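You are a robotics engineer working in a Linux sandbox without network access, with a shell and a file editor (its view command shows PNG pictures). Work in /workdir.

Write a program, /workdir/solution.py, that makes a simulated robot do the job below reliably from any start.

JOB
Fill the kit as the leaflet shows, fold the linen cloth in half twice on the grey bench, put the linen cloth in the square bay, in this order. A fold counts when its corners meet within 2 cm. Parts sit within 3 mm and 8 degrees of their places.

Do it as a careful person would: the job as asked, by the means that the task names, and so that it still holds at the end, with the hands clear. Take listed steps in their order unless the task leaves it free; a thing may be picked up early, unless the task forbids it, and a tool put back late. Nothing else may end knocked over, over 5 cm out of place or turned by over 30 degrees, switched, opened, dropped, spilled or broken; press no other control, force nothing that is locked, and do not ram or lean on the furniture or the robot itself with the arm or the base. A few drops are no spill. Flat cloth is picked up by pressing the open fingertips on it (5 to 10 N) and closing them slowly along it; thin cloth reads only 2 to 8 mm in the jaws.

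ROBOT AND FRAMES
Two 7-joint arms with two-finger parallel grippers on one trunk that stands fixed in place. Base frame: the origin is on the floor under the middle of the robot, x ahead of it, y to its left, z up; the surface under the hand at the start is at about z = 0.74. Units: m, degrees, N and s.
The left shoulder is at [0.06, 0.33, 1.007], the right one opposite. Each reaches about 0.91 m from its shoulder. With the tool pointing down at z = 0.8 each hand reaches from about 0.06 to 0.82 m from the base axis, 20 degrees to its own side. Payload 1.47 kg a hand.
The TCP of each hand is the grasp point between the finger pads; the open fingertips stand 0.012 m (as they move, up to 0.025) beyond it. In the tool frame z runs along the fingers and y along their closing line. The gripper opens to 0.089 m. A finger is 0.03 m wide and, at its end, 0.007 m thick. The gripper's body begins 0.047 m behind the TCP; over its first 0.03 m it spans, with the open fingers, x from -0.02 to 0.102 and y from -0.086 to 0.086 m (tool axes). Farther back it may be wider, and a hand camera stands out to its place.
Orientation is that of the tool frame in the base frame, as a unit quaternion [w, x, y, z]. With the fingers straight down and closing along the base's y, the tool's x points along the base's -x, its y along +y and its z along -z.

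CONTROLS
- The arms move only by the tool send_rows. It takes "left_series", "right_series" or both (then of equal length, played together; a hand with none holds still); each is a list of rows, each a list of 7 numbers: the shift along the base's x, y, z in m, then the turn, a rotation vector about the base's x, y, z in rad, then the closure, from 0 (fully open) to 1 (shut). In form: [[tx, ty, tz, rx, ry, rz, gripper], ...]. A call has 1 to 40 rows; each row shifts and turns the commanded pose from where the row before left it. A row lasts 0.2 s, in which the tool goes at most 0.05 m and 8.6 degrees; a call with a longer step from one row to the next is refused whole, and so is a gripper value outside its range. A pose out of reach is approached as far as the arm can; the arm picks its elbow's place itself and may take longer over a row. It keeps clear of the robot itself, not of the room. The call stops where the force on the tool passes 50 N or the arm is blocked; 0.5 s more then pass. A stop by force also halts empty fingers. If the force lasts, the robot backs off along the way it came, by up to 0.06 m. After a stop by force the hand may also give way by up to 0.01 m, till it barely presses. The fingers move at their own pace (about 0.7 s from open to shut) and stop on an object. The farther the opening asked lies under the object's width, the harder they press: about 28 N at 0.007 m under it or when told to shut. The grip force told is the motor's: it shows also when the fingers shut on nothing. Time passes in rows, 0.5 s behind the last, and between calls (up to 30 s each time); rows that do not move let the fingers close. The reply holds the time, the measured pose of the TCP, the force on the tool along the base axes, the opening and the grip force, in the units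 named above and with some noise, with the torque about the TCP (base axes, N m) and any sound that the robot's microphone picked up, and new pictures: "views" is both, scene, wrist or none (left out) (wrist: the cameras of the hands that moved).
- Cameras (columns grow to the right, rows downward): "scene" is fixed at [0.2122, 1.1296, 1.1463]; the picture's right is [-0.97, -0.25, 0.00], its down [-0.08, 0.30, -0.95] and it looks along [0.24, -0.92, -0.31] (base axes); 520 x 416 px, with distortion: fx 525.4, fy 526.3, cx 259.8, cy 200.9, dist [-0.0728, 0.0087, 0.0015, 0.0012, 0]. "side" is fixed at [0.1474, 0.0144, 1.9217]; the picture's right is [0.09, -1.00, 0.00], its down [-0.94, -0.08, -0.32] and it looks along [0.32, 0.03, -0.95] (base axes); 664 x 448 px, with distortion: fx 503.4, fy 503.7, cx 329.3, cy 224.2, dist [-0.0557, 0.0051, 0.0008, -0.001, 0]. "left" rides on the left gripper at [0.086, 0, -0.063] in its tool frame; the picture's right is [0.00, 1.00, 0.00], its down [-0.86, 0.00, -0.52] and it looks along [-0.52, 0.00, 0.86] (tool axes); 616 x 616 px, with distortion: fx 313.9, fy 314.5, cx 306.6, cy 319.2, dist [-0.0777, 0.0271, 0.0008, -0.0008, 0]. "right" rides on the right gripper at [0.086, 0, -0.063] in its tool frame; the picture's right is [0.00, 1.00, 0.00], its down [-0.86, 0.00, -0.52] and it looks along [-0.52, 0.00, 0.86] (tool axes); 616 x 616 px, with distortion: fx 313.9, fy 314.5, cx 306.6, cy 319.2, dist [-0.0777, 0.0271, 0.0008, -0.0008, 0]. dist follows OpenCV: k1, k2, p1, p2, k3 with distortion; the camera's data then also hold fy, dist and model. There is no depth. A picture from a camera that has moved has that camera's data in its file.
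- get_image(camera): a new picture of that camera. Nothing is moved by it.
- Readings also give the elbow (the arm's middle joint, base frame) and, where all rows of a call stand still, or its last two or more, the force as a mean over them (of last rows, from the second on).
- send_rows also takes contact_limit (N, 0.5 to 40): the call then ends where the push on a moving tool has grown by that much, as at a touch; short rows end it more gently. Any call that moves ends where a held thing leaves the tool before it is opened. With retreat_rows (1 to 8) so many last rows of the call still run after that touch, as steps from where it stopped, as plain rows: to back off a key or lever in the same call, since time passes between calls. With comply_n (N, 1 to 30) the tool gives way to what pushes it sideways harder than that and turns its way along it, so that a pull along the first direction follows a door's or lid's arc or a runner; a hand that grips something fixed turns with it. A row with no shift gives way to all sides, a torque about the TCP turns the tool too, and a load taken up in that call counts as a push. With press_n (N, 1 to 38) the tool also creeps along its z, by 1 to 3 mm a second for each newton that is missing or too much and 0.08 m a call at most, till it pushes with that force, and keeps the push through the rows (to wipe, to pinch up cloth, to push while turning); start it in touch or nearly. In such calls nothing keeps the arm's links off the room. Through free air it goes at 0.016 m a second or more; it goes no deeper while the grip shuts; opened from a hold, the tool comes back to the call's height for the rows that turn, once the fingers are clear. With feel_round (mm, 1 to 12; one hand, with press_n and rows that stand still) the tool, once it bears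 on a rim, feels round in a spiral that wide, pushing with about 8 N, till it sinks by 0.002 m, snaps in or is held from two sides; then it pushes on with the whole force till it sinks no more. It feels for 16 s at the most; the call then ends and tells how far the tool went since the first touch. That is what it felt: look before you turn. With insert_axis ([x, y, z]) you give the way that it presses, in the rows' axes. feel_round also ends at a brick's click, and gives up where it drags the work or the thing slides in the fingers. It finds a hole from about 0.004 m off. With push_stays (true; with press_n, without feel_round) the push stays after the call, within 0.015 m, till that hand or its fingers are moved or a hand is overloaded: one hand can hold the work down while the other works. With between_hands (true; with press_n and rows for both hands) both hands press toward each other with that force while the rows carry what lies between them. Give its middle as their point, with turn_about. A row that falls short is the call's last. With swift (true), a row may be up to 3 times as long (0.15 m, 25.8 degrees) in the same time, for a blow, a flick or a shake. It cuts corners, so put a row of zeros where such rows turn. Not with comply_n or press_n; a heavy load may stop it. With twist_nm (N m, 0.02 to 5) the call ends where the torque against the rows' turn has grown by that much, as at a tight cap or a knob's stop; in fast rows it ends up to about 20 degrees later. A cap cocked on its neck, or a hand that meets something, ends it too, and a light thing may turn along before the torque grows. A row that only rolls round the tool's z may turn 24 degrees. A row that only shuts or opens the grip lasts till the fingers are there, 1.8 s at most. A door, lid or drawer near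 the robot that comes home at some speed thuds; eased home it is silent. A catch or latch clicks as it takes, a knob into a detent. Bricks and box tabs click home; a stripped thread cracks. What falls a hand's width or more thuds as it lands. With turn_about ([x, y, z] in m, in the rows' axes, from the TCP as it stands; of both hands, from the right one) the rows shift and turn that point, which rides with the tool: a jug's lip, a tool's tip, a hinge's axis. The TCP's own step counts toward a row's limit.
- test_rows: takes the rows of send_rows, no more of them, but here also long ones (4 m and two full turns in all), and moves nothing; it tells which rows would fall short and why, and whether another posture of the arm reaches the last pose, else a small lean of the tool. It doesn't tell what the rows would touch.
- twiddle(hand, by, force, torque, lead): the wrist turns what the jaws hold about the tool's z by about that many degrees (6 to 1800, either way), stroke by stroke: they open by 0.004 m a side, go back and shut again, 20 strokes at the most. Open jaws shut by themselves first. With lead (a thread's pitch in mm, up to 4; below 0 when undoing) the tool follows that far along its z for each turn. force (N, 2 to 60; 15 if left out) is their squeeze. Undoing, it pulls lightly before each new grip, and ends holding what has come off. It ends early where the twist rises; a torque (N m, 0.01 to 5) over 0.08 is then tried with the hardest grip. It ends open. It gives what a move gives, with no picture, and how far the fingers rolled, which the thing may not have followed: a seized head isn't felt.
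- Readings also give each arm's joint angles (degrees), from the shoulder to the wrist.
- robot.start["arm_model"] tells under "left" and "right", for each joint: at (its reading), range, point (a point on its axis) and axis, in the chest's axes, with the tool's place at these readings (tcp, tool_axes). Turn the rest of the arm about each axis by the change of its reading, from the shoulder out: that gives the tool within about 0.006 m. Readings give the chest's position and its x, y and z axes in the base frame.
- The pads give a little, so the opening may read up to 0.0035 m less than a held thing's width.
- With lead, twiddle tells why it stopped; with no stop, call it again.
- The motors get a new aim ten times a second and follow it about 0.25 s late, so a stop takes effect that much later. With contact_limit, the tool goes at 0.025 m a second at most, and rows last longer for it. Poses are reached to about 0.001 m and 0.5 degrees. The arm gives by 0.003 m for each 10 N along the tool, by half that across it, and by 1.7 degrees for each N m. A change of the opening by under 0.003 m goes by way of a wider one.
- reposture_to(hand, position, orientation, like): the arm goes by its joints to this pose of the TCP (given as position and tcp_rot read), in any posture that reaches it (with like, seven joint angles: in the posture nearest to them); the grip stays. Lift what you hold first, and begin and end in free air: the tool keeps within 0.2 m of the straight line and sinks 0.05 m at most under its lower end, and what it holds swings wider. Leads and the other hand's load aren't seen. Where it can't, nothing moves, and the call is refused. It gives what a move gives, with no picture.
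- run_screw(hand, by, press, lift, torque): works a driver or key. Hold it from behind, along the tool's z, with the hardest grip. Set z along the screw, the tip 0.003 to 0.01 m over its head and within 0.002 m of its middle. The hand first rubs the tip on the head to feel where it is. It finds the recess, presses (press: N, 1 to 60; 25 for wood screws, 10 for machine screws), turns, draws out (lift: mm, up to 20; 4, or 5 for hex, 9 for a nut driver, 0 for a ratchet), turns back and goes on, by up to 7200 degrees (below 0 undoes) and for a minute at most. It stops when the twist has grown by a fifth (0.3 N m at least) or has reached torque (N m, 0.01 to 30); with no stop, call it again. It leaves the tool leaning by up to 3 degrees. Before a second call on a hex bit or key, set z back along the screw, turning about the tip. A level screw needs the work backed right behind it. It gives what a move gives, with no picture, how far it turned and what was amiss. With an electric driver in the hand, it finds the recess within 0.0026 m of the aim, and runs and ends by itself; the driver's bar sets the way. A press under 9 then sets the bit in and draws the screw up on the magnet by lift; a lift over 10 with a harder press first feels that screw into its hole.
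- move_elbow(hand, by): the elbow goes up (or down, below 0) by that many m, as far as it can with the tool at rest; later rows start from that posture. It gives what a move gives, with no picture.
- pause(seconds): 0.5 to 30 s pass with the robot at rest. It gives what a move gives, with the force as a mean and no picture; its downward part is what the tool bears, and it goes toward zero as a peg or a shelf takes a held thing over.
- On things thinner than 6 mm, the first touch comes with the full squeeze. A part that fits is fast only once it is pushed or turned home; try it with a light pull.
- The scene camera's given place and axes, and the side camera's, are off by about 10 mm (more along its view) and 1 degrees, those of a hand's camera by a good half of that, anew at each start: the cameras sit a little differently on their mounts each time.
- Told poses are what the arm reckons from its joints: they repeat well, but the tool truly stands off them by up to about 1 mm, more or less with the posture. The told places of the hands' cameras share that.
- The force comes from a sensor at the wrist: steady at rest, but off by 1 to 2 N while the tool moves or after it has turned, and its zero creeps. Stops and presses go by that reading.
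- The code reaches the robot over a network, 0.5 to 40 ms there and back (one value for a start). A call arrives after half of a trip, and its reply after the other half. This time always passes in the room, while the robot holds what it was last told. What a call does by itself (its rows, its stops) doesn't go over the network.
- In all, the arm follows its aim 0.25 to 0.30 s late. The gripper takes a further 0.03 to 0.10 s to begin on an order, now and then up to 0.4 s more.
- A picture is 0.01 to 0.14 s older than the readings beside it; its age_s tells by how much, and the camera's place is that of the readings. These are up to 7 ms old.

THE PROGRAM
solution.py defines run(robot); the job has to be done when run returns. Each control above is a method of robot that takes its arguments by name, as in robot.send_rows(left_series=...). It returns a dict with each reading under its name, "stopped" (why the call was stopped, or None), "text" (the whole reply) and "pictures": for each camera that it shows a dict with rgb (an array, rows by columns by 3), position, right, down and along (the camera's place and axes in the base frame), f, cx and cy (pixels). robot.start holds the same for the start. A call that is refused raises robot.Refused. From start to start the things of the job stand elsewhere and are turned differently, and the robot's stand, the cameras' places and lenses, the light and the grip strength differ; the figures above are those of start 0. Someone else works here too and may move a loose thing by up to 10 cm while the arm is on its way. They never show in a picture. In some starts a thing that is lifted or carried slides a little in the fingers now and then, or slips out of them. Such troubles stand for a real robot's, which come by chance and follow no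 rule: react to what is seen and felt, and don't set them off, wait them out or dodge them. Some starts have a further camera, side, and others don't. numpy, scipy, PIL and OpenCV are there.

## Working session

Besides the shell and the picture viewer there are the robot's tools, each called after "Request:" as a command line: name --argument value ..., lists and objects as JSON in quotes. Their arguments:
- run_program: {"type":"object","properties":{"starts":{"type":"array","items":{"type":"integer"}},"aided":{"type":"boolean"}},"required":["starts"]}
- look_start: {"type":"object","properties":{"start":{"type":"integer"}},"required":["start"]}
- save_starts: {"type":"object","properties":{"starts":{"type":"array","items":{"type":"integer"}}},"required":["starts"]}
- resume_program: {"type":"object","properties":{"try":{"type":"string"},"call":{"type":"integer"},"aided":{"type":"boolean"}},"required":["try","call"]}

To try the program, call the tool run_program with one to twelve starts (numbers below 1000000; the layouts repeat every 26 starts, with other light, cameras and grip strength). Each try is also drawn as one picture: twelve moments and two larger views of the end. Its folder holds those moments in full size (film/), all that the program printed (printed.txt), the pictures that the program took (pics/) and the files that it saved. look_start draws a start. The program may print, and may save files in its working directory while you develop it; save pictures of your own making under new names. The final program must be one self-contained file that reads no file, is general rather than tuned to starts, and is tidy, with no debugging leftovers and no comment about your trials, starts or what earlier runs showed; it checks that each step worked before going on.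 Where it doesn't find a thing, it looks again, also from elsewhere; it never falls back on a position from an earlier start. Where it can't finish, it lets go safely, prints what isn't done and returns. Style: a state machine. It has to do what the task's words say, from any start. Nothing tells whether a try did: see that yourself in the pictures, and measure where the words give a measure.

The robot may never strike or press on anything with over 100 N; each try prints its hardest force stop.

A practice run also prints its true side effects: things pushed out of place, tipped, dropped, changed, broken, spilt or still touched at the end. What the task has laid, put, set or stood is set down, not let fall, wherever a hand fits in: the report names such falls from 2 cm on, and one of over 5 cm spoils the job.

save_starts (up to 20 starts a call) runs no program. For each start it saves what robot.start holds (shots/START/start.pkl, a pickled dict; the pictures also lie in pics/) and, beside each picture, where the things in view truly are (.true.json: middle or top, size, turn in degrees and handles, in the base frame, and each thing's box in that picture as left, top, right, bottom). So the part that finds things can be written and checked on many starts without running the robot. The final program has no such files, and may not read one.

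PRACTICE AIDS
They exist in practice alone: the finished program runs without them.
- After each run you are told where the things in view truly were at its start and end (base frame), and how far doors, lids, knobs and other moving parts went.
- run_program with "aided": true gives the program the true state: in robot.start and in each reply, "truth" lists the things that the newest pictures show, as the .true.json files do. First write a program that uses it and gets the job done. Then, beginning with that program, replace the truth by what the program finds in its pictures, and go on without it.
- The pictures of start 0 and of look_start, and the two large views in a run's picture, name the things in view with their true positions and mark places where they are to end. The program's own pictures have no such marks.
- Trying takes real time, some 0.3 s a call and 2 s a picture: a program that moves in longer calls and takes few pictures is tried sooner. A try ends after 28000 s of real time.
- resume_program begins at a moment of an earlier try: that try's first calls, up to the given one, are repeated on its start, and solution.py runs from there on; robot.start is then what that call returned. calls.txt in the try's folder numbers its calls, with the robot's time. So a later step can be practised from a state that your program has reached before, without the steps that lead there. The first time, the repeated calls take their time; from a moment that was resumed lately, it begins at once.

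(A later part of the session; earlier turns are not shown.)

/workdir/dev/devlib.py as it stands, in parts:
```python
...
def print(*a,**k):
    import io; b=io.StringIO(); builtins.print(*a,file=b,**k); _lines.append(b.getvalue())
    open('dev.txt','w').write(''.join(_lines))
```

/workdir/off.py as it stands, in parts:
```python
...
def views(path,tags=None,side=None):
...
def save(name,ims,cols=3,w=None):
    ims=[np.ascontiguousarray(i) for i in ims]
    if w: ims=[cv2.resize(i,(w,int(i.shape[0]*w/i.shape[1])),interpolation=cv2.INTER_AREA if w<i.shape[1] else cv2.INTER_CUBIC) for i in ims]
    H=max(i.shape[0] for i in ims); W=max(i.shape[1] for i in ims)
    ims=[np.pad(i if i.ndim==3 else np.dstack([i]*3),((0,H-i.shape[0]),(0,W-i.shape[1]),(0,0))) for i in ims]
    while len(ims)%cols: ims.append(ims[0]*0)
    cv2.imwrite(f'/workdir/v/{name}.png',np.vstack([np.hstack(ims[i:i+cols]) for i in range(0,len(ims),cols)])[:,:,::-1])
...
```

```bash
cd /workdir && W=150 ./st 118 | grep -v -e '^[0-9]* [a-z_]*$' -e '^   c[0-9]'
```

```text
== 118_start27
  a0.24 215x137 f0.60
   try c3:20 c0:22 
   span 211 jaw 2.0 2.0
  a0.98 274x277 f0.94 gap 30 at 174,-222
  ! 148.4 ['stopped in row 4 (right hand): the held thing left the tool; the commanded pose is now the measured one']
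  a0.99 280x275 f0.93 gap 8 at -136,-444 1230 skew -14 true -4 z 6,0,28,6
  a0.99 279x275 f0.94 gap 8 at -144,-450 1230 skew 2 true 7 z 4,0,21,11
  a0.44 143x247 f0.90 STRIP 01 al -3 bk 4 23 al 1 bk -1 z 5,6,41,40
   bite 2.0 at -37,-170 dir -85 len 251
  a0.26 141x142 f0.96 PACKET S14 b 3,0,3,-6 s 0,-4,1,3 z 2,3,6,13
  a0.27 141x145 f0.95 PACKET S11 b 2,-1,3,-4 s -1,-4,1,5 z 0,2,4,7
   grip 4.0 F6 S16 b 4,1,5,-9 s -1,-4,1,5 z 0,2,3,9 y -346 top 30
   in 3.6 F-0 S22 b 6,2,5,-13 s 1,-3,1,2 z 0,2,3,11 y -63 top 34
   free 50.0 F0 S21 b 6,2,5,-12 s 1,-4,1,3 z 0,2,3,10 y -67 top 27
   ironed 55.2 F0 S23 b 6,2,5,-15 s 0,-4,-1,4 z 0,2,4,9 y -61 top 17
   stroke3 4.0 F0 S22 b 6,2,5,-14 s 0,-4,0,5 z 0,2,4,9 y -73 top 15
  bay True 169,151 -94,-86 75,65 FINAL S22 b 6,2,5,-14 s 0,-4,0,5 z 1,3,5,10 at -63,-73
   fwd6 3.2 F-0 S22 b 6,2,5,-14 s 0,-4,0,5 z 0,2,4,9 y -61 top 16
   stroke1.5 3.2 F0 S23 b 6,1,5,-14 s -1,-4,-1,5 z 0,2,3,9 y -74 top 15
END 451 elbow-wall 174
== 118_start31
  a0.26 207x151 f0.60
   try c3:20 c0:26 
   span 216 jaw 2.0 2.6
  a0.78 243x280 f0.84
   try c2:25 c1:23 
   span 235 jaw 2.0 2.0
  a0.99 271x276 f0.97 gap 14 at 138,-222 0321 skew 9 true 7 z 7,11,13,0
  a0.99 267x277 f0.97 gap 17 at 143,-497 0321 skew 2 true -1 z 7,11,13,0
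  a0.43 141x239 f0.94 STRIP 01 al -1 bk -1 23 al 7 bk 0 z 11,0,42,49
   bite 2.0 at -16,-170 dir -90 len 250
  a0.26 139x140 f0.98 PACKET S16 b -1,-2,2,2 s 1,1,-2,0 z 7,0,15,8
  a0.26 140x139 f0.99 PACKET S13 b -1,-3,3,1 s 1,0,-1,0 z 4,0,11,5
   grip 9.2 F8 S12 b 0,-2,-1,2 s 0,0,-1,0 z 4,0,12,5 y -343 top 28
   in 9.2 F-0 S23 b 4,4,-13,4 s -1,-3,4,-2 z 4,0,14,5 y -65 top 33
   free 50.5 F-0 S22 b 4,3,-13,4 s -1,-2,5,-2 z 4,0,14,5 y -64 top 21
   ironed 54.8 F-0 S27 b 5,5,-16,5 s -2,-3,6,-2 z 5,0,15,5 y -57 top 21
   stroke3 4.3 F-0 S26 b 5,4,-15,5 s -1,-3,7,-2 z 4,0,14,5 y -69 top 21
  bay True 168,153 -94,-83 74,70 FINAL S26 b 5,4,-15,5 s -1,-3,7,-2 z 5,1,15,6 at -65,-69
   fwd6 4.0 F-0 S26 b 5,5,-15,5 s -1,-3,6,-2 z 4,0,14,5 y -58 top 21
   stroke1.5 4.0 F0 S26 b 5,5,-14,5 s -2,-3,7,-3 z 4,0,14,5 y -70 top 21
END 481 elbow-wall 133
== 118_start42
  a0.22 121x202 f0.67
   try c3:20 c0:24 
   span 235 jaw 2.0 2.0
  a0.99 274x275 f0.96 gap 12 at 151,-493 1230 skew -8 true -12 z 2,0,0,13
  a0.99 274x275 f0.96 gap 16 at 141,-218 1230 skew 4 true -0 z 2,0,0,13
  a0.43 145x241 f0.90 STRIP 01 al 0 bk 0 23 al -4 bk 1 z 1,2,44,39
   bite 2.0 at -20,-170 dir -89 len 251
  a0.26 140x141 f0.97 PACKET S13 b 0,-2,2,0 s -1,0,2,-2 z 0,1,2,13
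  a0.26 141x141 f0.97 PACKET S11 b -1,-2,2,2 s -1,-1,1,1 z 0,0,1,10
   grip 7.9 F7 S10 b -1,-2,2,1 s -1,0,1,0 z 0,0,1,10 y -344 top 29
   in 4.3 F-0 S20 b 5,2,5,-11 s -2,-1,-1,3 z 0,1,1,11 y -61 top 31
   free 50.2 F0 S19 b 4,2,5,-11 s -2,-1,-1,3 z 0,1,2,11 y -65 top 26
   ironed 55.1 F0 S27 b 6,4,6,-17 s -3,-3,-3,8 z 0,1,2,10 y -51 top 20
   stroke3 3.3 F0 S28 b 7,4,7,-16 s -3,-3,-2,8 z 0,1,2,11 y -64 top 21
  bay True 116,130 -72,-68 44,62 FINAL S28 b 7,4,7,-16 s -3,-3,-2,8 z 1,2,3,12 at -57,-64
   fwd6 4.0 F0 S27 b 7,4,7,-17 s -3,-2,-2,7 z 0,1,2,10 y -52 top 21
   stroke1.5 4.0 F0 S27 b 7,4,7,-16 s -3,-3,-3,8 z 0,1,2,10 y -64 top 20
END 408 elbow-wall 304
== 118_start46
SIGHT_RIGHT: the kit does not show
  a0.25 118x210 f0.74
   try c3:23 c0:24 
   span 201 jaw 2.1 1.5
  a0.94 269x272 f0.94 gap 31 at 233,-448
  a0.96 270x273 f0.95 gap 20 at 129,-204 1230 skew -12 true -12 z 23,0,0,14
  a0.99 274x277 f0.95 gap 17 at 126,-195 1230 skew 2 true -1 z 22,0,0,15
  a0.44 143x240 f0.93 STRIP 01 al -5 bk 1 23 al 1 bk 0 z 0,1,42,41
   bite 2.4 at -27,-170 dir -90 len 250
  a0.26 138x140 f0.98 PACKET S15 b 2,-3,1,-1 s 2,0,0,-1 z 0,1,12,14
  a0.26 140x140 f0.97 PACKET S11 b 2,-3,2,-1 s 1,-2,1,0 z 0,1,9,11
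   grip 3.9 F7 S12 b 3,-2,3,-4 s 1,-1,1,1 z 0,1,8,10 y -341 top 32
   in 3.9 F0 S18 b 5,0,4,-9 s 1,-1,0,0 z 0,1,10,11 y -64 top 34
   free 50.4 F1 S18 b 5,1,5,-9 s 0,-1,0,0 z 0,1,9,12 y -66 top 28
   ironed 55.5 F1 S20 b 6,1,5,-10 s 0,-1,0,1 z 0,1,9,12 y -30 top 25
   stroke3 4.5 F1 S20 b 5,1,4,-11 s 0,-1,0,1 z 0,1,9,12 y -42 top 23
  bay True 136,125 -76,-46 60,79 FINAL S20 b 5,1,4,-11 s 0,-1,0,1 z 1,2,10,13 at -64,-42
   fwd6 4.5 F0 S21 b 6,1,5,-11 s 1,-1,0,1 z 0,1,9,13 y -31 top 24
   stroke1.5 4.5 F0 S21 b 5,1,4,-11 s 1,-2,-1,2 z 0,1,9,13 y -42 top 22
END 465 elbow-wall 222
== 118_start48
  a0.28 203x152 f0.66
   try c3:22 c0:24 none
  a0.30 238x148 f0.63
   try c3:23 c0:24 
   span 235 jaw 2.0 2.0
  a1.00 282x276 f0.94 gap 13 at 98,-198 1230 skew -15 true -16 z 1,0,4,13
  a0.97 274x276 f0.94 gap 26 at 106,-182 1230 skew 5 true 2 z 2,0,4,15
FLATTEN_CLOTH: the hands cannot get at the cloth
  a0.97 274x276 f0.94 gap 27 at 106,-182 1230 skew 4 true 2 z 2,0,4,15
FLATTEN_CLOTH: the hands cannot get at the cloth
  a0.97 274x276 f0.94 gap 27 at 106,-182 1230 skew 4 true 2 z 2,0,4,15
FLATTEN_CLOTH: the hands cannot get at the cloth
  a0.97 274x276 f0.94 gap 27 at 106,-182 1230 skew 4 true 2 z 2,0,4,15
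  a0.43 141x238 f0.93 STRIP 01 al 0 bk 1 23 al 0 bk 1 z 7,7,37,32
   bite 2.0 at -42,-170 dir -88 len 246
  a0.26 140x139 f0.97 PACKET S12 b 0,0,2,-3 s 1,0,1,-2 z 1,2,3,12
  a0.26 141x139 f0.97 PACKET S11 b 0,1,2,-3 s 1,-1,0,-1 z 0,1,2,10
   grip 4.8 F7 S14 b 2,2,4,-7 s 1,0,1,-1 z 0,1,2,11 y -336 top 30
   in 4.4 F0 S18 b 4,2,5,-10 s 3,1,0,-3 z 1,2,3,12 y -64 top 31
   free 50.0 F0 S17 b 4,2,5,-10 s 2,0,0,-2 z 1,2,3,11 y -65 top 24
   ironed 54.8 F0 S21 b 4,3,6,-13 s 2,0,-2,0 z 2,3,3,12 y -62 top 17
   stroke3 3.2 F0 S19 b 4,2,5,-12 s 3,0,-2,0 z 2,3,3,12 y -75 top 15
  bay True 151,151 -78,-87 73,64 FINAL S19 b 4,2,5,-12 s 3,0,-2,0 z 3,4,4,13 at -61,-75
   fwd6 3.2 F0 S20 b 4,3,6,-12 s 2,0,-2,0 z 2,2,3,12 y -64 top 15
   stroke1.5 3.2 F0 S19 b 4,2,5,-12 s 2,0,-3,0 z 2,3,3,12 y -76 top 14
END 510 elbow-wall 325
== 118_start57
  a0.26 207x151 f0.61
   try c3:20 c0:25 
   span 223 jaw 1.7 2.0
  a0.97 277x272 f0.94 gap 13 at 137,-224 1230 skew -17 true -19 z 1,0,0,15
  a0.97 268x276 f0.95 gap 19 at 149,-215 1230 skew 3 true 2 z 2,0,0,15
  a0.43 145x237 f0.91 STRIP 01 al -2 bk 2 23 al -1 bk 0 z 1,2,40,36
   bite 2.0 at -30,-170 dir -90 len 249
  a0.26 141x140 f0.98 PACKET S13 b 1,0,1,-3 s 0,-3,2,1 z 0,1,1,12
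  a0.27 141x143 f0.96 PACKET S12 b 1,0,1,-2 s -1,-3,2,2 z 0,1,2,11
   grip 3.9 F7 S12 b 2,1,2,-4 s -1,-3,2,1 z 0,1,2,11 y -336 top 31
   in 3.9 F-1 S19 b 5,2,4,-11 s 1,-2,2,0 z 0,1,1,11 y -65 top 34
   free 49.6 F-1 S19 b 5,2,4,-11 s 1,-3,1,1 z 0,1,1,11 y -66 top 26
   ironed 55.2 F-0 S24 b 6,3,5,-15 s 0,-3,0,2 z 0,1,2,12 y -59 top 18
   stroke3 3.9 F-1 S24 b 6,3,5,-14 s 1,-4,-1,4 z 0,1,1,12 y -71 top 16
  bay True 171,149 -95,-80 76,69 FINAL S24 b 6,3,5,-14 s 1,-4,-1,4 z 1,2,2,13 at -61,-71
   fwd6 3.1 F-1 S23 b 6,3,5,-14 s 0,-3,0,3 z 0,1,2,11 y -59 top 16
   stroke1.5 3.1 F-0 S23 b 6,3,5,-13 s 0,-3,0,4 z 0,1,1,12 y -71 top 16
END 398 elbow-wall 124
== 118_start64
  a0.26 182x151 f0.68
   try c3:20 c0:23 
   span 235 jaw 1.9 1.9
  a1.02 280x276 f0.96 gap 12 at 134,-219 1230 skew -12 true -13 z 0,0,2,14
  a0.98 275x274 f0.95 gap 22 at 146,-215 1230 skew 5 true 4 z 0,0,2,13
  a0.43 143x241 f0.92 STRIP 01 al -1 bk 2 23 al -4 bk 2 z 6,6,43,38
   bite 1.9 at -38,-170 dir -88 len 250
  a0.26 141x141 f0.97 PACKET S12 b 0,-1,2,-1 s 0,-3,3,-1 z 0,1,1,12
  a0.27 144x140 f0.96 PACKET S11 b 0,0,1,-1 s -1,-3,3,1 z 0,1,1,11
   grip 9.6 F6 S11 b 0,0,2,-1 s 0,-3,3,1 z 0,1,1,11 y -343 top 29
   in 9.3 F0 S22 b 6,2,5,-13 s -2,-5,2,5 z 0,1,2,10 y -69 top 32
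   free 49.6 F-0 S21 b 5,2,5,-13 s -1,-4,1,5 z 0,1,2,10 y -66 top 24
   ironed 54.7 F0 S25 b 6,3,6,-15 s -2,-5,0,7 z 0,1,2,10 y -59 top 24
   stroke3 3.5 F-0 S24 b 6,3,6,-14 s -2,-4,-1,8 z 1,1,2,10 y -71 top 22
  bay True 161,148 -79,-78 82,70 FINAL S24 b 6,3,6,-14 s -2,-4,-1,8 z 2,2,3,11 at -58,-71
   fwd6 2.9 F-0 S24 b 6,3,6,-14 s -2,-5,0,7 z 0,1,2,10 y -60 top 22
   stroke1.5 2.9 F-0 S24 b 6,2,6,-14 s -3,-6,-1,8 z 1,1,2,10 y -72 top 22
END 412 elbow-wall 168
== 118_start65
  a0.26 211x144 f0.64
   try c3:19 c0:17 
   span 229 jaw 2.0 2.6
  a0.99 273x276 f0.96 gap 10 at 140,-491 1230 skew -5 true -1 z 0,0,0,13
  a0.98 273x274 f0.96 gap 11 at 148,-222 1230 skew 7 true 12 z 0,0,0,14
  a0.43 142x240 f0.93 STRIP 01 al -1 bk 2 23 al -2 bk 0 z 0,5,38,37
   bite 2.0 at -29,-170 dir -88 len 249
  a0.27 142x141 f0.97 PACKET S12 b -1,-1,3,0 s -1,-2,2,2 z 0,3,7,12
  a0.27 141x144 f0.95 PACKET S12 b -2,-2,2,2 s -1,-3,2,3 z 0,1,4,10
   grip 11.9 F6 S11 b -2,-2,2,2 s -1,-3,2,2 z 0,1,4,10 y -349 top 28
   in 8.3 F5 S19 b 12,-4,-4,-4 s -5,-1,5,2 z 3,0,4,10 y -48 top 39
   free 49.5 F-1 S14 b 8,-5,-1,-1 s -4,-2,5,1 z 0,1,5,10 y -51 top 32
   ironed 54.8 F-1 S22 b 10,-2,0,-9 s -5,-2,4,3 z 1,1,5,10 y -42 top 23
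   stroke3 4.0 F-0 S21 b 10,-2,0,-8 s -5,-2,4,3 z 1,1,5,10 y -54 top 23
  bay True 167,137 -94,-65 73,72 FINAL S21 b 10,-2,0,-8 s -5,-2,4,3 z 2,2,6,11 at -66,-54
   fwd6 4.3 F-1 S22 b 10,-2,0,-8 s -5,-2,4,3 z 1,1,5,11 y -42 top 24
   stroke1.5 4.3 F-0 S20 b 10,-2,0,-7 s -5,-2,4,3 z 1,1,5,10 y -54 top 22
END 412 elbow-wall 138
== 118_start66
  a0.27 130x226 f0.67
   try c3:21 c0:22 
   span 226 jaw 2.0 1.7
  a0.99 279x276 f0.94 gap 15 at 138,-492 1230 skew -8 true -11 z 11,0,0,14
  a0.99 273x274 f0.97 gap 16 at 154,-222 1230 skew -0 true -0 z 8,0,0,15
  a0.43 143x238 f0.92 STRIP 01 al 0 bk 5 23 al -2 bk 1 z 0,1,35,32
   bite 2.0 at -28,-170 dir -88 len 247
  a0.26 141x142 f0.96 PACKET S16 b -4,-4,5,2 s 5,0,-1,-4 z 0,1,2,12
  a0.27 142x142 f0.96 PACKET S15 b -4,-4,6,3 s 5,0,-1,-3 z 0,1,1,11
   grip 8.3 F6 S15 b -4,-4,6,2 s 5,0,-2,-3 z 0,1,1,11 y -338 top 33
   in 7.6 F0 S17 b 3,-1,6,-9 s 4,0,-2,0 z 0,1,3,10 y -62 top 37
   free 50.2 F-0 S17 b 2,0,7,-8 s 3,-1,-3,0 z 0,1,3,10 y -63 top 22
   ironed 55.1 F0 S20 b 3,0,7,-11 s 4,-1,-3,1 z 0,1,3,10 y -60 top 19
   stroke3 4.0 F-0 S21 b 3,1,7,-10 s 3,-1,-4,2 z 0,1,3,11 y -73 top 19
  bay True 152,158 -78,-90 74,68 FINAL S21 b 3,1,7,-10 s 3,-1,-4,2 z 1,2,4,12 at -61,-73
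   fwd6 3.3 F-0 S20 b 3,0,7,-11 s 3,-1,-3,2 z 0,1,3,11 y -60 top 19
   stroke1.5 3.3 F-0 S21 b 3,0,7,-11 s 3,-1,-4,3 z 0,1,3,11 y -72 top 18
END 405 elbow-wall 220
== 118_start69
SIGHT_RIGHT: the kit does not show
  a0.22 216x111 f0.68
   try c3:21 c0:24 
   span 219 jaw 1.9 2.3
  a0.95 264x275 f0.96 gap 31 at 153,-487
  ! 150.0 ['stopped in row 5 (right hand): the held thing left the tool; the commanded pose is now the measured one']
  a0.98 281x274 f0.93 gap 13 at 139,-226 1230 skew -13 true -15 z 3,0,0,14
  a0.97 270x275 f0.95 gap 19 at 152,-216 1230 skew 5 true 3 z 3,0,0,13
  a0.43 140x237 f0.94 STRIP 01 al -2 bk 3 23 al -3 bk 1 z 0,1,35,29
   bite 1.9 at -23,-170 dir -89 len 248
  a0.26 139x142 f0.96 PACKET S12 b 1,-1,1,-1 s 2,-1,-1,-1 z 0,1,2,11
  a0.27 139x144 f0.97 PACKET S12 b 1,0,1,-2 s 1,-2,-1,3 z 0,1,2,11
   grip 10.6 F4 S12 b 2,-1,2,-2 s 1,-3,-1,3 z 0,1,2,11 y -354 top 24
   in 10.3 F-0 S44 b 23,-4,-2,-18 s -5,-2,1,7 z 19,3,4,10 y -70 top 28
   free 50.5 F0 S40 b 20,-3,-1,-17 s -6,-2,1,7 z 18,1,2,10 y -70 top 24
   ironed 54.7 F-0 S59 b 30,-3,-1,-26 s -7,-2,0,10 z 3,1,2,10 y -59 top 31
   stroke3 2.7 F0 S47 b 21,0,2,-22 s -7,-3,-1,10 z 2,1,1,10 y -68 top 30
  bay False 194,199 -103,-107 91,92 FINAL S47 b 21,0,2,-22 s -7,-3,-1,10 z 3,2,2,11 at -57,-68
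   fwd6 3.0 F-0 S55 b 27,-2,0,-24 s -7,-2,0,11 z 1,1,2,10 y -58 top 29
   stroke1.5 3.0 F0 S48 b 21,-1,1,-22 s -7,-3,-1,12 z 0,1,2,10 y -67 top 27
END 442 elbow-wall 181
== 118_start72
  a0.25 118x211 f0.74
   try c3:21 c0:26 
   closed left 1.9 right 1.1
   closed right 1.9
   span 235 jaw 1.9 1.9
  a0.96 273x275 f0.93 gap 23 at 194,-468 1230 skew -16 true -20 z 0,0,0,16
  a0.98 283x273 f0.93 gap 16 at 129,-219 1230 skew -15 true -19 z 0,0,0,16
  a1.00 276x275 f0.96 gap 20 at 138,-203 1230 skew 2 true -2 z 0,0,0,17
  a0.43 142x239 f0.93 STRIP 01 al -4 bk 4 23 al 0 bk -1 z 0,2,40,39
   bite 1.9 at -29,-170 dir -88 len 249
  a0.26 141x139 f0.97 PACKET S18 b 2,-3,2,-1 s 5,0,-2,-3 z 0,2,14,16
  a0.26 141x139 f0.97 PACKET S13 b 1,-3,3,0 s 2,-1,-1,-1 z 0,2,9,12
   grip 4.3 F7 S12 b 2,-3,3,-3 s 2,-1,0,0 z 0,2,8,11 y -343 top 31
   in 4.3 F0 S20 b 5,1,4,-11 s 3,0,-1,0 z 0,2,11,12 y -62 top 34
   free 49.7 F0 S19 b 4,1,4,-10 s 3,0,-1,0 z 0,2,10,12 y -65 top 29
   ironed 54.8 F0 S24 b 6,1,5,-13 s 2,-1,-2,0 z 0,2,10,14 y -45 top 20
   stroke3 3.2 F0 S24 b 6,1,5,-13 s 2,-1,-2,1 z 0,2,9,14 y -57 top 21
  bay True 155,90 -96,-71 59,19 FINAL S24 b 6,1,5,-13 s 2,-1,-2,1 z 1,3,10,15 at -64,-57
   fwd6 4.1 F0 S24 b 6,1,5,-13 s 2,-1,-2,1 z 0,2,9,14 y -45 top 19
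   stroke1.5 4.1 F0 S24 b 7,1,5,-13 s 2,-1,-2,1 z 0,2,9,14 y -57 top 22
END 458 elbow-wall 211
== 118_start74
  a0.27 209x152 f0.63
   try c3:21 c0:25 none
  a0.30 239x148 f0.63
   try c3:20 c0:26 
   span 235 jaw 1.5 2.1
  a0.88 261x274 f0.90
   try c2:25 c1:23 
   span 235 jaw 2.1 2.1
  a1.00 278x276 f0.95 gap 14 at 176,-466 0321 skew 10 true 6 z 9,12,13,2
  a0.99 275x276 f0.95 gap 23 at -153,-260
   try c0:23 c1:26 none
   try c3:21 c0:22 
   span 235 jaw 2.1 1.5
  a1.00 275x280 f0.95 gap 30 at 127,-197
END 396 elbow-wall 293
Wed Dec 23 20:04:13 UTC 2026
```

```bash
cd /workdir && for f in dev/r*.py; do echo "#### $f $(date -r $f +%H:%M)"; done | tr '\n' ' '; echo; ls -t dev/*.py | head -30 | tr '\n' ' '; cat off.py | head -50; ls runs/118_start57 runs/118_start57/film runs/118_start57/pics | head -80
```

```text
#### dev/r0.py 15:52 #### dev/r1.py 09:30 #### dev/r10.py 10:44 #### dev/r11.py 11:57 #### dev/r12.py 12:02 #### dev/r13.py 12:15 #### dev/r14.py 13:04 #### dev/r15.py 13:22 #### dev/r16.py 15:15 #### dev/r17.py 15:46 #### dev/r18.py 15:52 #### dev/r19.py 17:14 #### dev/r2.py 08:56 #### dev/r20.py 18:12 #### dev/r21.py 18:31 #### dev/r3.py 09:25 #### dev/r4.py 09:30 #### dev/r5.py 10:41 #### dev/r6.py 10:18 #### dev/r7.py 10:15 #### dev/r8.py 10:21 #### dev/r9.py 10:30 #### dev/rr.py 18:12 
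dev/m1.py dev/m0.py dev/r21.py dev/r20.py dev/rr.py dev/m3.py dev/r19.py dev/m2.py dev/r18.py dev/r0.py dev/r17.py dev/r16.py dev/r15.py dev/r14.py dev/t_fold.py dev/r13.py dev/r12.py dev/r11.py dev/r10.py dev/r5.py dev/r9.py dev/r8.py dev/r6.py dev/r7.py dev/r1.py dev/r4.py dev/r3.py dev/r2.py dev/a1.py dev/k3.py # offline helpers: load library and logged views
import pickle,glob,cv2,numpy as np,types,sys
src=''.join(open(f).read() for f in sorted(glob.glob('/workdir/src/*.py')))
open('/tmp/libcat.py','w').write(src)
sys.path.insert(0,'/tmp'); sys.dont_write_bytecode=True
from libcat import *
np.set_printoptions(precision=4,suppress=True,linewidth=200)
class FakeRig(Rig):
    def __init__(s,state):
        s.state=state; s.left,s.right=Hand(s,'left'),Hand(s,'right')
def views(path,tags=None,side=None):
    if not path.endswith('.pkl'): path=f'/workdir/runs/{path}/log.pkl'
    out=[]
    for l in pickle.load(open(path,'rb')):
        if tags and l['tag'] not in tags: continue
        if side and l['side']!=side: continue
        rig=FakeRig(l['state']); h=getattr(rig,l['side']); h.mount_error=l['err']
        pic=dict(l['pic']); pic['rgb']=cv2.imdecode(pic['png'],1)
        v=View(pic,h); v.truth=l['truth']; v.tag=l['tag']; v.rig=rig; out.append(v)
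    return out
def save(name,ims,cols=3,w=None):
    ims=[np.ascontiguousarray(i) for i in ims]
    if w: ims=[cv2.resize(i,(w,int(i.shape[0]*w/i.shape[1])),interpolation=cv2.INTER_AREA if w<i.shape[1] else cv2.INTER_CUBIC) for i in ims]
    H=max(i.shape[0] for i in ims); W=max(i.shape[1] for i in ims)
    ims=[np.pad(i if i.ndim==3 else np.dstack([i]*3),((0,H-i.shape[0]),(0,W-i.shape[1]),(0,0))) for i in ims]
    while len(ims)%cols: ims.append(ims[0]*0)
    cv2.imwrite(f'/workdir/v/{name}.png',np.vstack([np.hstack(ims[i:i+cols]) for i in range(0,len(ims),cols)])[:,:,::-1])
import os
def calibrated(run,tags=None):
    """left views of a survey run with calibration applied"""
    f=f'/workdir/runs/{run}/cal.pkl'
    V=views(run,side='left')
    if os.path.exists(f): mid,yaw,err=pickle.load(open(f,'rb')); kit=Kit(mid,yaw)
    else:
        W=[v for v in V if v.tag in('over','lkit')]; K=np.array(W[1].truth['class kit']['centre'])
        kit,err=calibrate(W,K+[0,0.09,0]); pickle.dump((kit.middle,kit.yaw,err),open(f,'wb'))
    T={}
    for v in V: v.calibrate(err); T.update(v.truth)
    cast=colour_cast([v for v in V if v.tag=='lkit'],kit)
    for v in V: v.hand.colour_cast=cast
    return [v for v in V if not tags or v.tag in tags],kit,T

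def draw(v,pls,scale=1,im=None):
    if im is None: im=cv2.resize(v.rgb,None,fx=scale,fy=scale,interpolation=cv2.INTER_CUBIC)
    for p in pls:
        if p is None: continue
        pts,_,sh=outline(p.part.shape,p.middle,p.axis,v)
        for q in v.project(pts[sh]): cv2.circle(im,tuple(((q+0.5)*scale-0.5).round().astype(int)),1 if scale>1 else 0,(0,255,0),-1)
    return im

runs/118_start57:
calls.txt
dev.txt
film
film.png
log.pkl
pics
printed.txt
solution.py

runs/118_start57/film:
00_0s.png
01_22s.png
02_44s.png
03_78s.png
04_98s.png
05_126s.png
06_150s.png
07_196s.png
08_235s.png
09_275s.png
10_350s.png
11_398s.png

runs/118_start57/pics:
000_left.json
000_left.png
000_right.json
000_right.png
000_scene.json
000_scene.png
000_side.json
000_side.png
005_right.json
005_right.png
009_right.json
009_right.png
012_right.json
012_right.png
016_right.json
016_right.png
021_right.json
021_right.png
026_right.json
026_right.png
029_right.json
029_right.png
033_right.json
033_right.png
043_right.json
043_right.png
065_right.json
065_right.png
069_right.json
069_right.png
072_right.json
072_right.png
093_right.json
093_right.png
096_right.json
096_right.png
099_right.json
099_right.png
109_right.json
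109_right.png
131_right.json
131_right.png
134_right.json
134_right.png
137_right.json
137_right.png
142_right.json
142_right.png
152_right.json
152_right.png
155_right.json
155_right.png
158_right.json
158_right.png
164_right.json
```

```bash
cd /workdir && cat dev/r21.py dev/r20.py dev/s1.py dev/s2.py dev/n1.py | cut -c1-220
```

```text
def stow2(self,log=True,pinned=True,push=7.0):
    def pinning(point, back, opening, **options):
        return pad_way(point, slanted(hand, pin, back, np.degrees(0.0012 / (opening + 0.007))), back, opening, **options)
    hand, box = self.rig.right, self.box
    pin = self.cloth.map.quadrangle(box)[2:].mean(0) + ARCH_LENGTH * box.back + 0.004 * UP
    down = pinning(pin, box.back, ARCH_LENGTH + 0.008, step=0.005)
    self.reach_for(down, pin)
    hand.move(down)
    hand.move(Way(rows=8), press_n=8.0, insert_axis=DOWNWARD)
    if log: show('pin',hand,0.741)
    pin[2] += hand.position[2] - down.position[2]
    for opening in np.linspace(ARCH_LENGTH + 0.008, 0.0, 7)[1:-1]:
        hand.move(pinning(pin, box.back, opening, rows=3))
    hand.move(Way(pinning(pin, box.back, 0.004).position, closure=closure_for(HOLD_OPENING)), Way(rows=2))
    if log: show('arch',hand,0.741)
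    back, end = heading(self.kit.yaw - 90.0), self.kit.at(*BAY_END)
    carried = [pinning(pin + 0.05 * UP - 0.04 * box.back, box.back, 0.006, step=0.005),
               *(pinning(end + short * back + height * UP, back, 0.006, step=0.008) for short, height in BAY_PATH)]
    carried=[replace(way, closure=None) for way in carried]
    hand.move(carried[0])
    if log: show('up',hand,0.741)
    hand.move(*carried[1:3])
    if log: show('over',hand)
    hand.move(*carried[3:], Way(rows=2))
    if log: show('in',hand)
    pin = end + 0.004 * UP
    if pinned:
        z=hand.position[2]; hand.move(Way(rows=8), press_n=push, insert_axis=DOWNWARD); pin[2]+=0.004+hand.position[2]-z
        if log: show('pressed %.0f'%(1000*(pin[2]-FLOOR_Z)),hand)
        for opening in (0.02,0.035,0.05,0.063): hand.move(pinning(pin, back, opening, rows=3))
        if log: show('open',hand)
        hand.move(Way(hand.position+0.015*UP,step=0.004),Way(hand.position+0.08*UP,step=0.01))
    else:
        hand.move(pinning(pin + 0.006 * UP, back, 0.045, rows=8), pinning(pin + 0.018 * UP, back, 0.06, rows=4), pinning(pin + 0.08 * UP, back, 0.06, step=0.01))
    show('free',hand)
def iron(F,mode,behind=0.02,high=0.002,last=0.07):
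    R=F.rig.right; back=heading(F.kit.yaw-90); pin=F.kit.at(*BAY_END)+behind*back+0.008*UP
    def way(opening,rise,lift=0.0,**o): return pad_way(pin+lift*UP,slanted(R,pin,back,-np.degrees(np.arcsin(rise/(opening+0.007)))),back,opening,**o)
    if mode=='slide': steps=[(o,high) for o in np.linspace(0.008,last,6)]
    else: steps=[(0.045,0.032),(0.045,0.024),(0.047,0.016),(0.05,0.008),(0.055,0.002),(0.065,0.001)]
    print('allows',[F.planner.allows(R,way(*s)) for s in steps])
    R.move(way(*steps[0],0.05,rows=4),way(*steps[0],step=0.008))
    z=R.position[2]; R.move(Way(rows=8),press_n=7.0,insert_axis=DOWNWARD); pin[2]+=R.position[2]-z; show('pinned',R)
    for k,s in enumerate(steps[1:]):
        R.move(way(*s,rows=3))
        if k in (1,4): show('iron',R)
    R.move(Way(R.position+0.015*UP,step=0.004),Way(R.position+0.08*UP,step=0.01)); show('free',R)
BAY_END=(0.0,BAY_MIDDLE[1]+0.022,FLOOR_Z)
@guarded
def run(robot):
    job,F,R=resume(robot); F.look(); stow2(F,log=False); iron(F,**ARG); F.view_of_bay(); show('end',R)
def stow2(self,log=True,pinned=True,push=7.0):
    def pinning(point, back, opening, **options):
        return pad_way(point, slanted(hand, pin, back, np.degrees(0.0012 / (opening + 0.007))), back, opening, **options)
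    hand, box = self.rig.right, self.box
    pin = self.cloth.map.quadrangle(box)[2:].mean(0) + ARCH_LENGTH * box.back + 0.004 * UP
    down = pinning(pin, box.back, ARCH_LENGTH + 0.008, step=0.005)
    self.reach_for(down, pin)
    hand.move(down)
    hand.move(Way(rows=8), press_n=8.0, insert_axis=DOWNWARD)
    if log: show('pin',hand,0.741)
    pin[2] += hand.position[2] - down.position[2]
    for opening in np.linspace(ARCH_LENGTH + 0.008, 0.0, 7)[1:-1]:
        hand.move(pinning(pin, box.back, opening, rows=3))
    hand.move(Way(pinning(pin, box.back, 0.004).position, closure=closure_for(HOLD_OPENING)), Way(rows=2))
    if log: show('arch',hand,0.741)
    back, end = heading(self.kit.yaw - 90.0), self.kit.at(*BAY_END)
    carried = [pinning(pin + 0.05 * UP - 0.04 * box.back, box.back, 0.006, step=0.005),
               *(pinning(end + short * back + height * UP, back, 0.006, step=0.008) for short, height in BAY_PATH)]
    carried=[replace(way, closure=None) for way in carried]
    hand.move(carried[0])
    if log: show('up',hand,0.741)
    hand.move(*carried[1:3])
    if log: show('over',hand)
    hand.move(*carried[3:], Way(rows=2))
    if log: show('in',hand)
    pin = end + 0.004 * UP
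    if pinned:
        z=hand.position[2]; hand.move(Way(rows=8), press_n=push, insert_axis=DOWNWARD); pin[2]+=0.004+hand.position[2]-z
        if log: show('pressed %.0f'%(1000*(pin[2]-FLOOR_Z)),hand)
        for opening in (0.02,0.035,0.05,0.063): hand.move(pinning(pin, back, opening, rows=3))
        if log: show('open',hand)
        hand.move(Way(hand.position+0.015*UP,step=0.004),Way(hand.position+0.08*UP,step=0.01))
    else:
        hand.move(pinning(pin + 0.006 * UP, back, 0.045, rows=8), pinning(pin + 0.018 * UP, back, 0.06, rows=4), pinning(pin + 0.08 * UP, back, 0.06, step=0.01))
    show('free',hand)
@guarded
def run(robot):
    job,F,R=resume(robot); F.look(); stow2(F,**ARG); F.view_of_bay(); show('end',R)
def run(robot):
    rig=devrig(robot); L,R=rig.left,rig.right
    K=tr('class kit'); K[2]=0.772
    def tv(h,w):
        print('  like',h.easy_posture(w.position,w.frame),w.position); h.travel(w); print('   off',h.position-w.position); joints(h)
    try:
        TAG[0]='start'
        View(robot.start['pictures']['right'],R); View(robot.start['pictures']['left'],L)
        tv(L,Way(vec(0.3,0.6,1.05),tool_frame(-90)))
        TAG[0]='rkit'
        for w in (viewpoint(K+[0,0.06,0],0.30,-60,20),viewpoint(K+[0,0.06,0],0.24,-200,5)):
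            R.move(w); R.look(); joints(R)
        TAG[0]='cloth'
        C=tr('linen cloth'); C[2]=0.74
        R.move(Way(R.position*[1,1,0]+[0,0,1.0]))
        tv(R,viewpoint(K+[0.03,-0.38,-0.03],0.36,-180,15)); R.look()
        R.move(viewpoint(C,0.20,-180,0)); R.look(); joints(R)
        R.move(Way(R.position*[1,1,0]+[0,0,1.0]))
        TAG[0]='lkit'
        tv(L,viewpoint(K+[0,0.08,0],0.34,-100,25))
        for w in (viewpoint(K+[0,0.08,0],0.27,-100,25),viewpoint(K+[0,0.08,0],0.22,-190,0),viewpoint(K+[0,0.08,0],0.24,-280,20)):
            L.move(w); L.look(); joints(L)
        TAG[0]='parts'
        P=K+[0.02,0.33,-0.02]
        for w in (viewpoint(P,0.34,-270,25),viewpoint(P,0.34,-180,15),viewpoint(P+[0.08,0,0],0.25,-180,0),viewpoint(P+[-0.06,0,0],0.27,-180,25),viewpoint(P,0.34,-90,25)):
            L.move(w); L.look(); joints(L)
        if abs(K[1]+0.073)<0.01:
            TAG[0]='grip'
            tv(L,Way(vec(0.45,0.25,1.0),tool_frame(-90)))
            tv(R,viewpoint(vec(0.45,0.25,1.05),0.25,90,90))
            for c in (0,0.3,0.5,0.7,1.0):
                L.move(Way(closure=c,rows=5)); R.look()
            L.move(Way(frame=tool_frame(-180),closure=0.5)); R.look()
    except Trouble as e: print('TROUBLE',e); joints(L); joints(R)
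    dump()
def run(robot):
    rig=devrig(robot); L,R=rig.left,rig.right
    K=tr('class kit'); K[2]=0.772
    try:
        TAG[0]='start'
        View(robot.start['pictures']['right'],R); View(robot.start['pictures']['left'],L)
        R.travel(Way(vec(0.42,-0.28,1.05),tool_frame(-180)))
        TAG[0]='over'
        L.travel(Way(vec(0.42,0.2,1.06),tool_frame(-200,10))); L.look()
        TAG[0]='lkit'
        for w in (viewpoint(K+[0,0.09,0],0.24,-110,25),viewpoint(K+[0,0.09,0],0.22,-200,20),viewpoint(K+[0,0.09,0],0.24,-290,25)):
            L.move(w); L.look()
        TAG[0]='parts'
        P=K+[0.02,0.33,-0.02]
        for w in (viewpoint(P,0.34,-280,22),viewpoint(P+[0.0,0,0],0.34,-180,18),viewpoint(P,0.34,-80,22)):
            L.move(w); L.look()
        TAG[0]='cloth'
        R.travel(viewpoint(K+[0.03,-0.38,-0.03],0.34,-180,18)); R.look()
    except Trouble as e: print('TROUBLE',e); joints(L); joints(R)
    dump()
def run(robot):
    rig=devrig(robot); L,R=rig.left,rig.right
    K=np.array([0.362,0.077,0.772]); out=[]
    def go(h,*ways,n=3):
        rows=h.rows(h.legs(ways))
        for i in range(0,len(rows),n):
            try: rig.play({h:rows[i:i+n]})
            finally: out.append((h.side,[r[1:] for r in rows[i:i+n]],h.reading('joint angles'),h.reading('elbow'),h.measured(),rig.state['t']))
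        joints(h)
    out.append((R.side,[],R.reading('joint angles'),R.reading('elbow'),R.measured(),0))
    try:
        L.move(Way(vec(0.3,0.6,1.08)))
        for w in (viewpoint(K+[0,0.06,0.1],0.30,-60,20),viewpoint(K+[0,0.06,0.1],0.24,-200,5)):
            go(R,w)
        go(R,Way(R.position*[1,1,0]+[0,0,1.0]),viewpoint(K+[0.03,-0.38,-0.03],0.36,-180,0))
        for i in range(4):
            go(R,Way(rows=6),n=6)
        for by in (0.03,-0.03,-0.03):
            r=rig.note(robot.move_elbow(hand='right',by=by)); joints(R)
        go(R,Way(rows=10),n=10)
        go(R,Way(R.position+[0.1,0,0]),Way(R.position),n=10)
    except Trouble as e: print('TROUBLE',e); joints(R)
    pickle.dump((robot.start['arm_model'],robot.start['chest position'],out),open('log.pkl','wb'))
```

```bash
cd /workdir && cat > /tmp/v1.py <<'E'
from off import *
ims=[]
for r in ('118_start57','118_start64'):
    V=views(f'{r}',tags=['stow_cloth'])
    print(len(V))
    for v in V[1:6]:
        ims.append(v.rgb[150:600,80:530])
    ims.append(V[6].rgb[100:550,80:530] if len(V)>6 else ims[-1]*0)
save('a',ims,6,320)
E
./py /tmp/v1.py 2>&1 | tail -3 || true; cat py; for f in dev/r1[1-9].py; do echo "## $f"; head -c 700 $f; done | cut -c1-200 | head -120
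```

```text
9
9
#!/bin/bash
cd /workdir; PYTHONPATH=$PYTHONPATH:/workdir python3 "$@"
## dev/r11.py
def show(tag,R,back,z=0.741):
    peek(R); print(f'  {tag} {R.opening*1000:.1f}',stack(back,z),'top',mm(TRUTH['linen cloth']['top_z']-0.74))
def across(F,R,op=0.035,cover=0.012,side=0.0,hold=0.001,force=7,drag=0.05,stop=0.066,lean=0,rel=0.03):
    b=F.box; back=b.back; m=F.cloth.map
    loc=(m.outline-b.middle)@np.array([back,b.across]).T
    near=(abs(loc[:,1]-side)<0.015)&(loc[:,0]<0); front=b.middle+np.median(loc[near,0])*back+side*b.across
    fr=tool_frame(bearing(-back)); M=front+(cover-0.015)*back
    print('roll',R.roll(M,fr))
    R.travel(Way(M+0.14*UP,fr)); R.move(Way(M+0.06*UP,closure=closure_for(op)),tips(M,fr,0.012,op)); show('at',R,back)
    R.move(Way(rows=10),Way(closure=clos## dev/r12.py
def show(tag,R,back,z=0.741):
    peek(R); print(f'  {tag} {R.opening*1000:.1f} F{R.force[2]:.0f}',stack(back,z),'top',mm(TRUTH['linen cloth']['top_z']-0.74))
def pad_pose(P,fr,o):
    return P-fr@vec(0,-np.sign(fr[2,1])*o/2,tip_beyond(o))
def lift(F,R,path,side=0.0,hold=0.0,drag=0.05,end_tilt=15,stop=0.066,go=True):
    b=F.box; back=b.back; m=F.cloth.map
    loc=(m.outline-b.middle)@np.array([back,b.across]).T
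    near=(abs(loc[:,1]-side)<0.015)&(loc[:,0]<0); front=b.middle+np.median(loc[near,0])*back+side*b.across
    f0=min([tool_frame(bearing(back)+s) for s in (90,-90)],key=lambda f:abs(R.roll(front,f)))
    def way(x,z,t,o,**k):
        fr=turn(np.cross(back,UP),t)@f0; z=max(z,7.5*np.s## dev/r13.py
def show(tag,R,u,v,o):
    peek(R); C=own()-o; print(f'  {tag} {R.opening*1000:.1f} F{R.force[2]:.0f} al',ms(C@u),'ac',ms(C@v),'z',ms(own()[:,2]-0.741),'top',mm(TRUTH['linen cloth']['top_z']-0.74),f'S{spread(C)*1000:.0f}')
def pad_pose(P,fr,o):
    return P-fr@vec(0,-np.sign(fr[2,1])*o/2,tip_beyond(o))
def endturn(F,R,path,hold=0.0,tilt=20,high=0.11,short=0.016,low=0.012,wide=0.04,every=True,force=5.0):
    b=F.box; m=F.cloth.map; u=b.across*-np.sign(b.across[1]); v=np.cross(UP,u)
    loc=(m.outline-b.middle)@np.array([u,v]).T
    E,O=(b.middle+np.median(loc[(abs(loc[:,1])<0.015)&(s*loc[:,0]>0),0])*u for s in (-1,1))
    print('end',mm(F.kit.from_base(E)),'far',mm(F.kit.from_base(O)))
    f0## dev/r14.py
def show(tag,R,back,z=0.741):
    peek(R); print(f'  {tag} {R.opening*1000:.1f} F{R.force[2]:.0f}',stack(back,z),'top',mm(TRUTH['linen cloth']['top_z']-0.74))
def pad_pose(P,fr,o):
    return P-fr@vec(0,-np.sign(fr[2,1])*o/2,tip_beyond(o))
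def trybite(F,R,path,peeks=True):
    b=F.box; back=b.back; m=F.cloth.map
    loc=(m.outline-b.middle)@np.array([back,b.across]).T
    near=(abs(loc[:,1])<0.015)&(loc[:,0]<0); front=b.middle+np.median(loc[near,0])*back
    f0=min([tool_frame(bearing(back)+s) for s in (90,-90)],key=lambda f:abs(R.roll(front,f)))
    def way(x,z,t,o,**k):
        fr=turn(np.cross(back,UP),t)@f0; z=max(z,7.5*np.sin(np.radians(t))-0.3)
        return Way(pad_pose(front+x/1000*## dev/r15.py
def show(tag,R,back,z=0.741):
    peek(R); print(f'  {tag} {R.opening*1000:.1f} F{R.force[2]:.0f} z{(R.position[2]-BENCH_Z)*1000:.1f}',stack(back,z),'top',mm(TRUTH['linen cloth']['top_z']-0.74))
def arch(F,R,L=50,steps=(40,25,12,1),drop=2.5,force=5,lift=True):
    b=F.box; back=b.back; m=F.cloth.map
    loc=(m.outline-b.middle)@np.array([back,b.across]).T
    near=(abs(loc[:,1])<0.015)&(loc[:,0]<0); front=b.middle+np.median(loc[near,0])*back
    f0=min([tool_frame(bearing(back)+s) for s in (90,-90)],key=lambda f:abs(R.roll(front,f)))
    def way(z,o,**k):
        t=min(10,np.degrees(np.arcsin(min(1,drop/max(o,1)))))
        fr=turn(np.cross(back,UP),t)@f0; s=np.sign(fr[:,1]@back)
        ret## dev/r16.py
def show(tag,R,z=0.741):
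    peek(R); print(f'  {tag} {R.opening*1000:.1f} F{R.force[1]:.0f},{R.force[2]:.0f} t{R.rig.state["t"]:.1f}',stack(heading(-90),z))
def stow2(F,L=0.055,force=5.0,drop=0.0025,ops=(0.0525,0.042,0.0315,0.021,0.0105),back_by=0.0,repress=False,stepwise=True,high=0.038,shut=0.001,tmax=10,rows=3,ahead=0.008,side=0.0,endy=0.02,iron=0):
    hand,box=F.rig.right,F.box
    def pinning(point,back,opening,**o): return pad_way(point,slanted(hand,pin,back,min(tmax,np.degrees(drop/(opening+0.007)))),back,opening,**o)
    pin=F.cloth.map.quadrangle(box)[2:].mean(0)+L*box.back+0.004*UP+side*heading(180)
    down=pinning(pin,box.back,L+ahead,step=0.005); F.reach_for(down,pin); hand.mo## dev/r17.py
def zs(tag,R,shot=True):
    if shot: peek(R)
    C=own(); print(f'  {tag} F{R.force[2]:.0f} z',ms(C[:,2]-0.741),'c3',ms(C[3,:2]-C0[3,:2]),'c0',ms(C[0,:2]-C0[0,:2]),'top',mm(TRUTH['linen cloth']['top_z']-0.741))
def close(R,p,yaw,slant=45):
    R.travel(R.within_reach(viewpoint(p,0.15,yaw,slant,0.0))); R.look()
@guarded
def run(robot):
    global C0
    job,F,R=resume(robot); TAG[0]='x'; R.look(); C0=own(); zs('start',R,False)
    c=vec(C0[3,:2],BENCH_Z)
    close(R,c,-150,40); close(R,c,-90,40); close(R,vec(C0[0,:2],BENCH_Z),-150,40)
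    out=heading(0); fr=min([tool_frame(s) for s in (90,-90)],key=lambda f:abs(R.roll(c,f)))
    p=c-0.013*heading(90)
    R.travel(nip_way(p-0.03*out+0.1*UP,fr## dev/r18.py
def show(tag,R,z=0.758):
    peek(R); print(f'  {tag} {R.opening*1000:.1f} F{R.force[1]:.0f},{R.force[2]:.0f}',stack(heading(-90),z),'mid',mm(own().mean(0)[1]-KIT.middle[1]),'top',mm(TRUTH['linen cloth']['top_z']-z))
def iron(F,front=0.038,o0=0.055,o1=0.08,force=6.0,fixed=0.0):
    R=F.rig.right; back=heading(F.kit.yaw-90); end=F.kit.at(*BAY_END); fr=slanted(R,end,back,0.0); p=end-front*back+0.006*UP
    w=pad_way(p,fr,-back,o0,step=0.008); print('allows',F.planner.allows(R,w))
    R.travel(Way(w.position+0.1*UP,fr)); R.move(Way(w.position+0.03*UP,closure=w.closure,rows=3),w)
    R.move(Way(rows=8),press_n=force,**DOWN); show('pressed',R)
    for o in np.linspace(o0,o1,3)[1:]:
        d=(o-R## dev/r19.py
def show(tag,R):
    peek(R); print(f'  {tag} F{R.force[2]:.0f}',stack(heading(-90)),'top',mm(TRUTH['linen cloth']['top_z']-0.741))
@guarded
def run(robot):
    job,F,R=resume(robot); F.back=heading(-90); F.last_seen=vec(own().mean(0)[:2]+0.067,BENCH_Z); F.look(); show('start',R)
    box=F.box; tips=F.cloth.map.tips(box); c=min(tips[:2],key=lambda t:t[0]); d=unit(c-box.middle)
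    fr=slanted(R,c,d,0.0)
    for h,end,press in ARG:
        R.travel(nip_way(c-0.05*d+0.1*UP,fr)); R.move(Way(closure=closure_for(0.004)))
        R.move(nip_way(c-0.05*d+h*UP,fr,step=0.012),nip_way(c+end*d+h*UP,fr,step=0.004),Way(rows=2)); show('swept',R)
        if press: R.move(Way(rows=8),press_n=press,**DOWN); s
```

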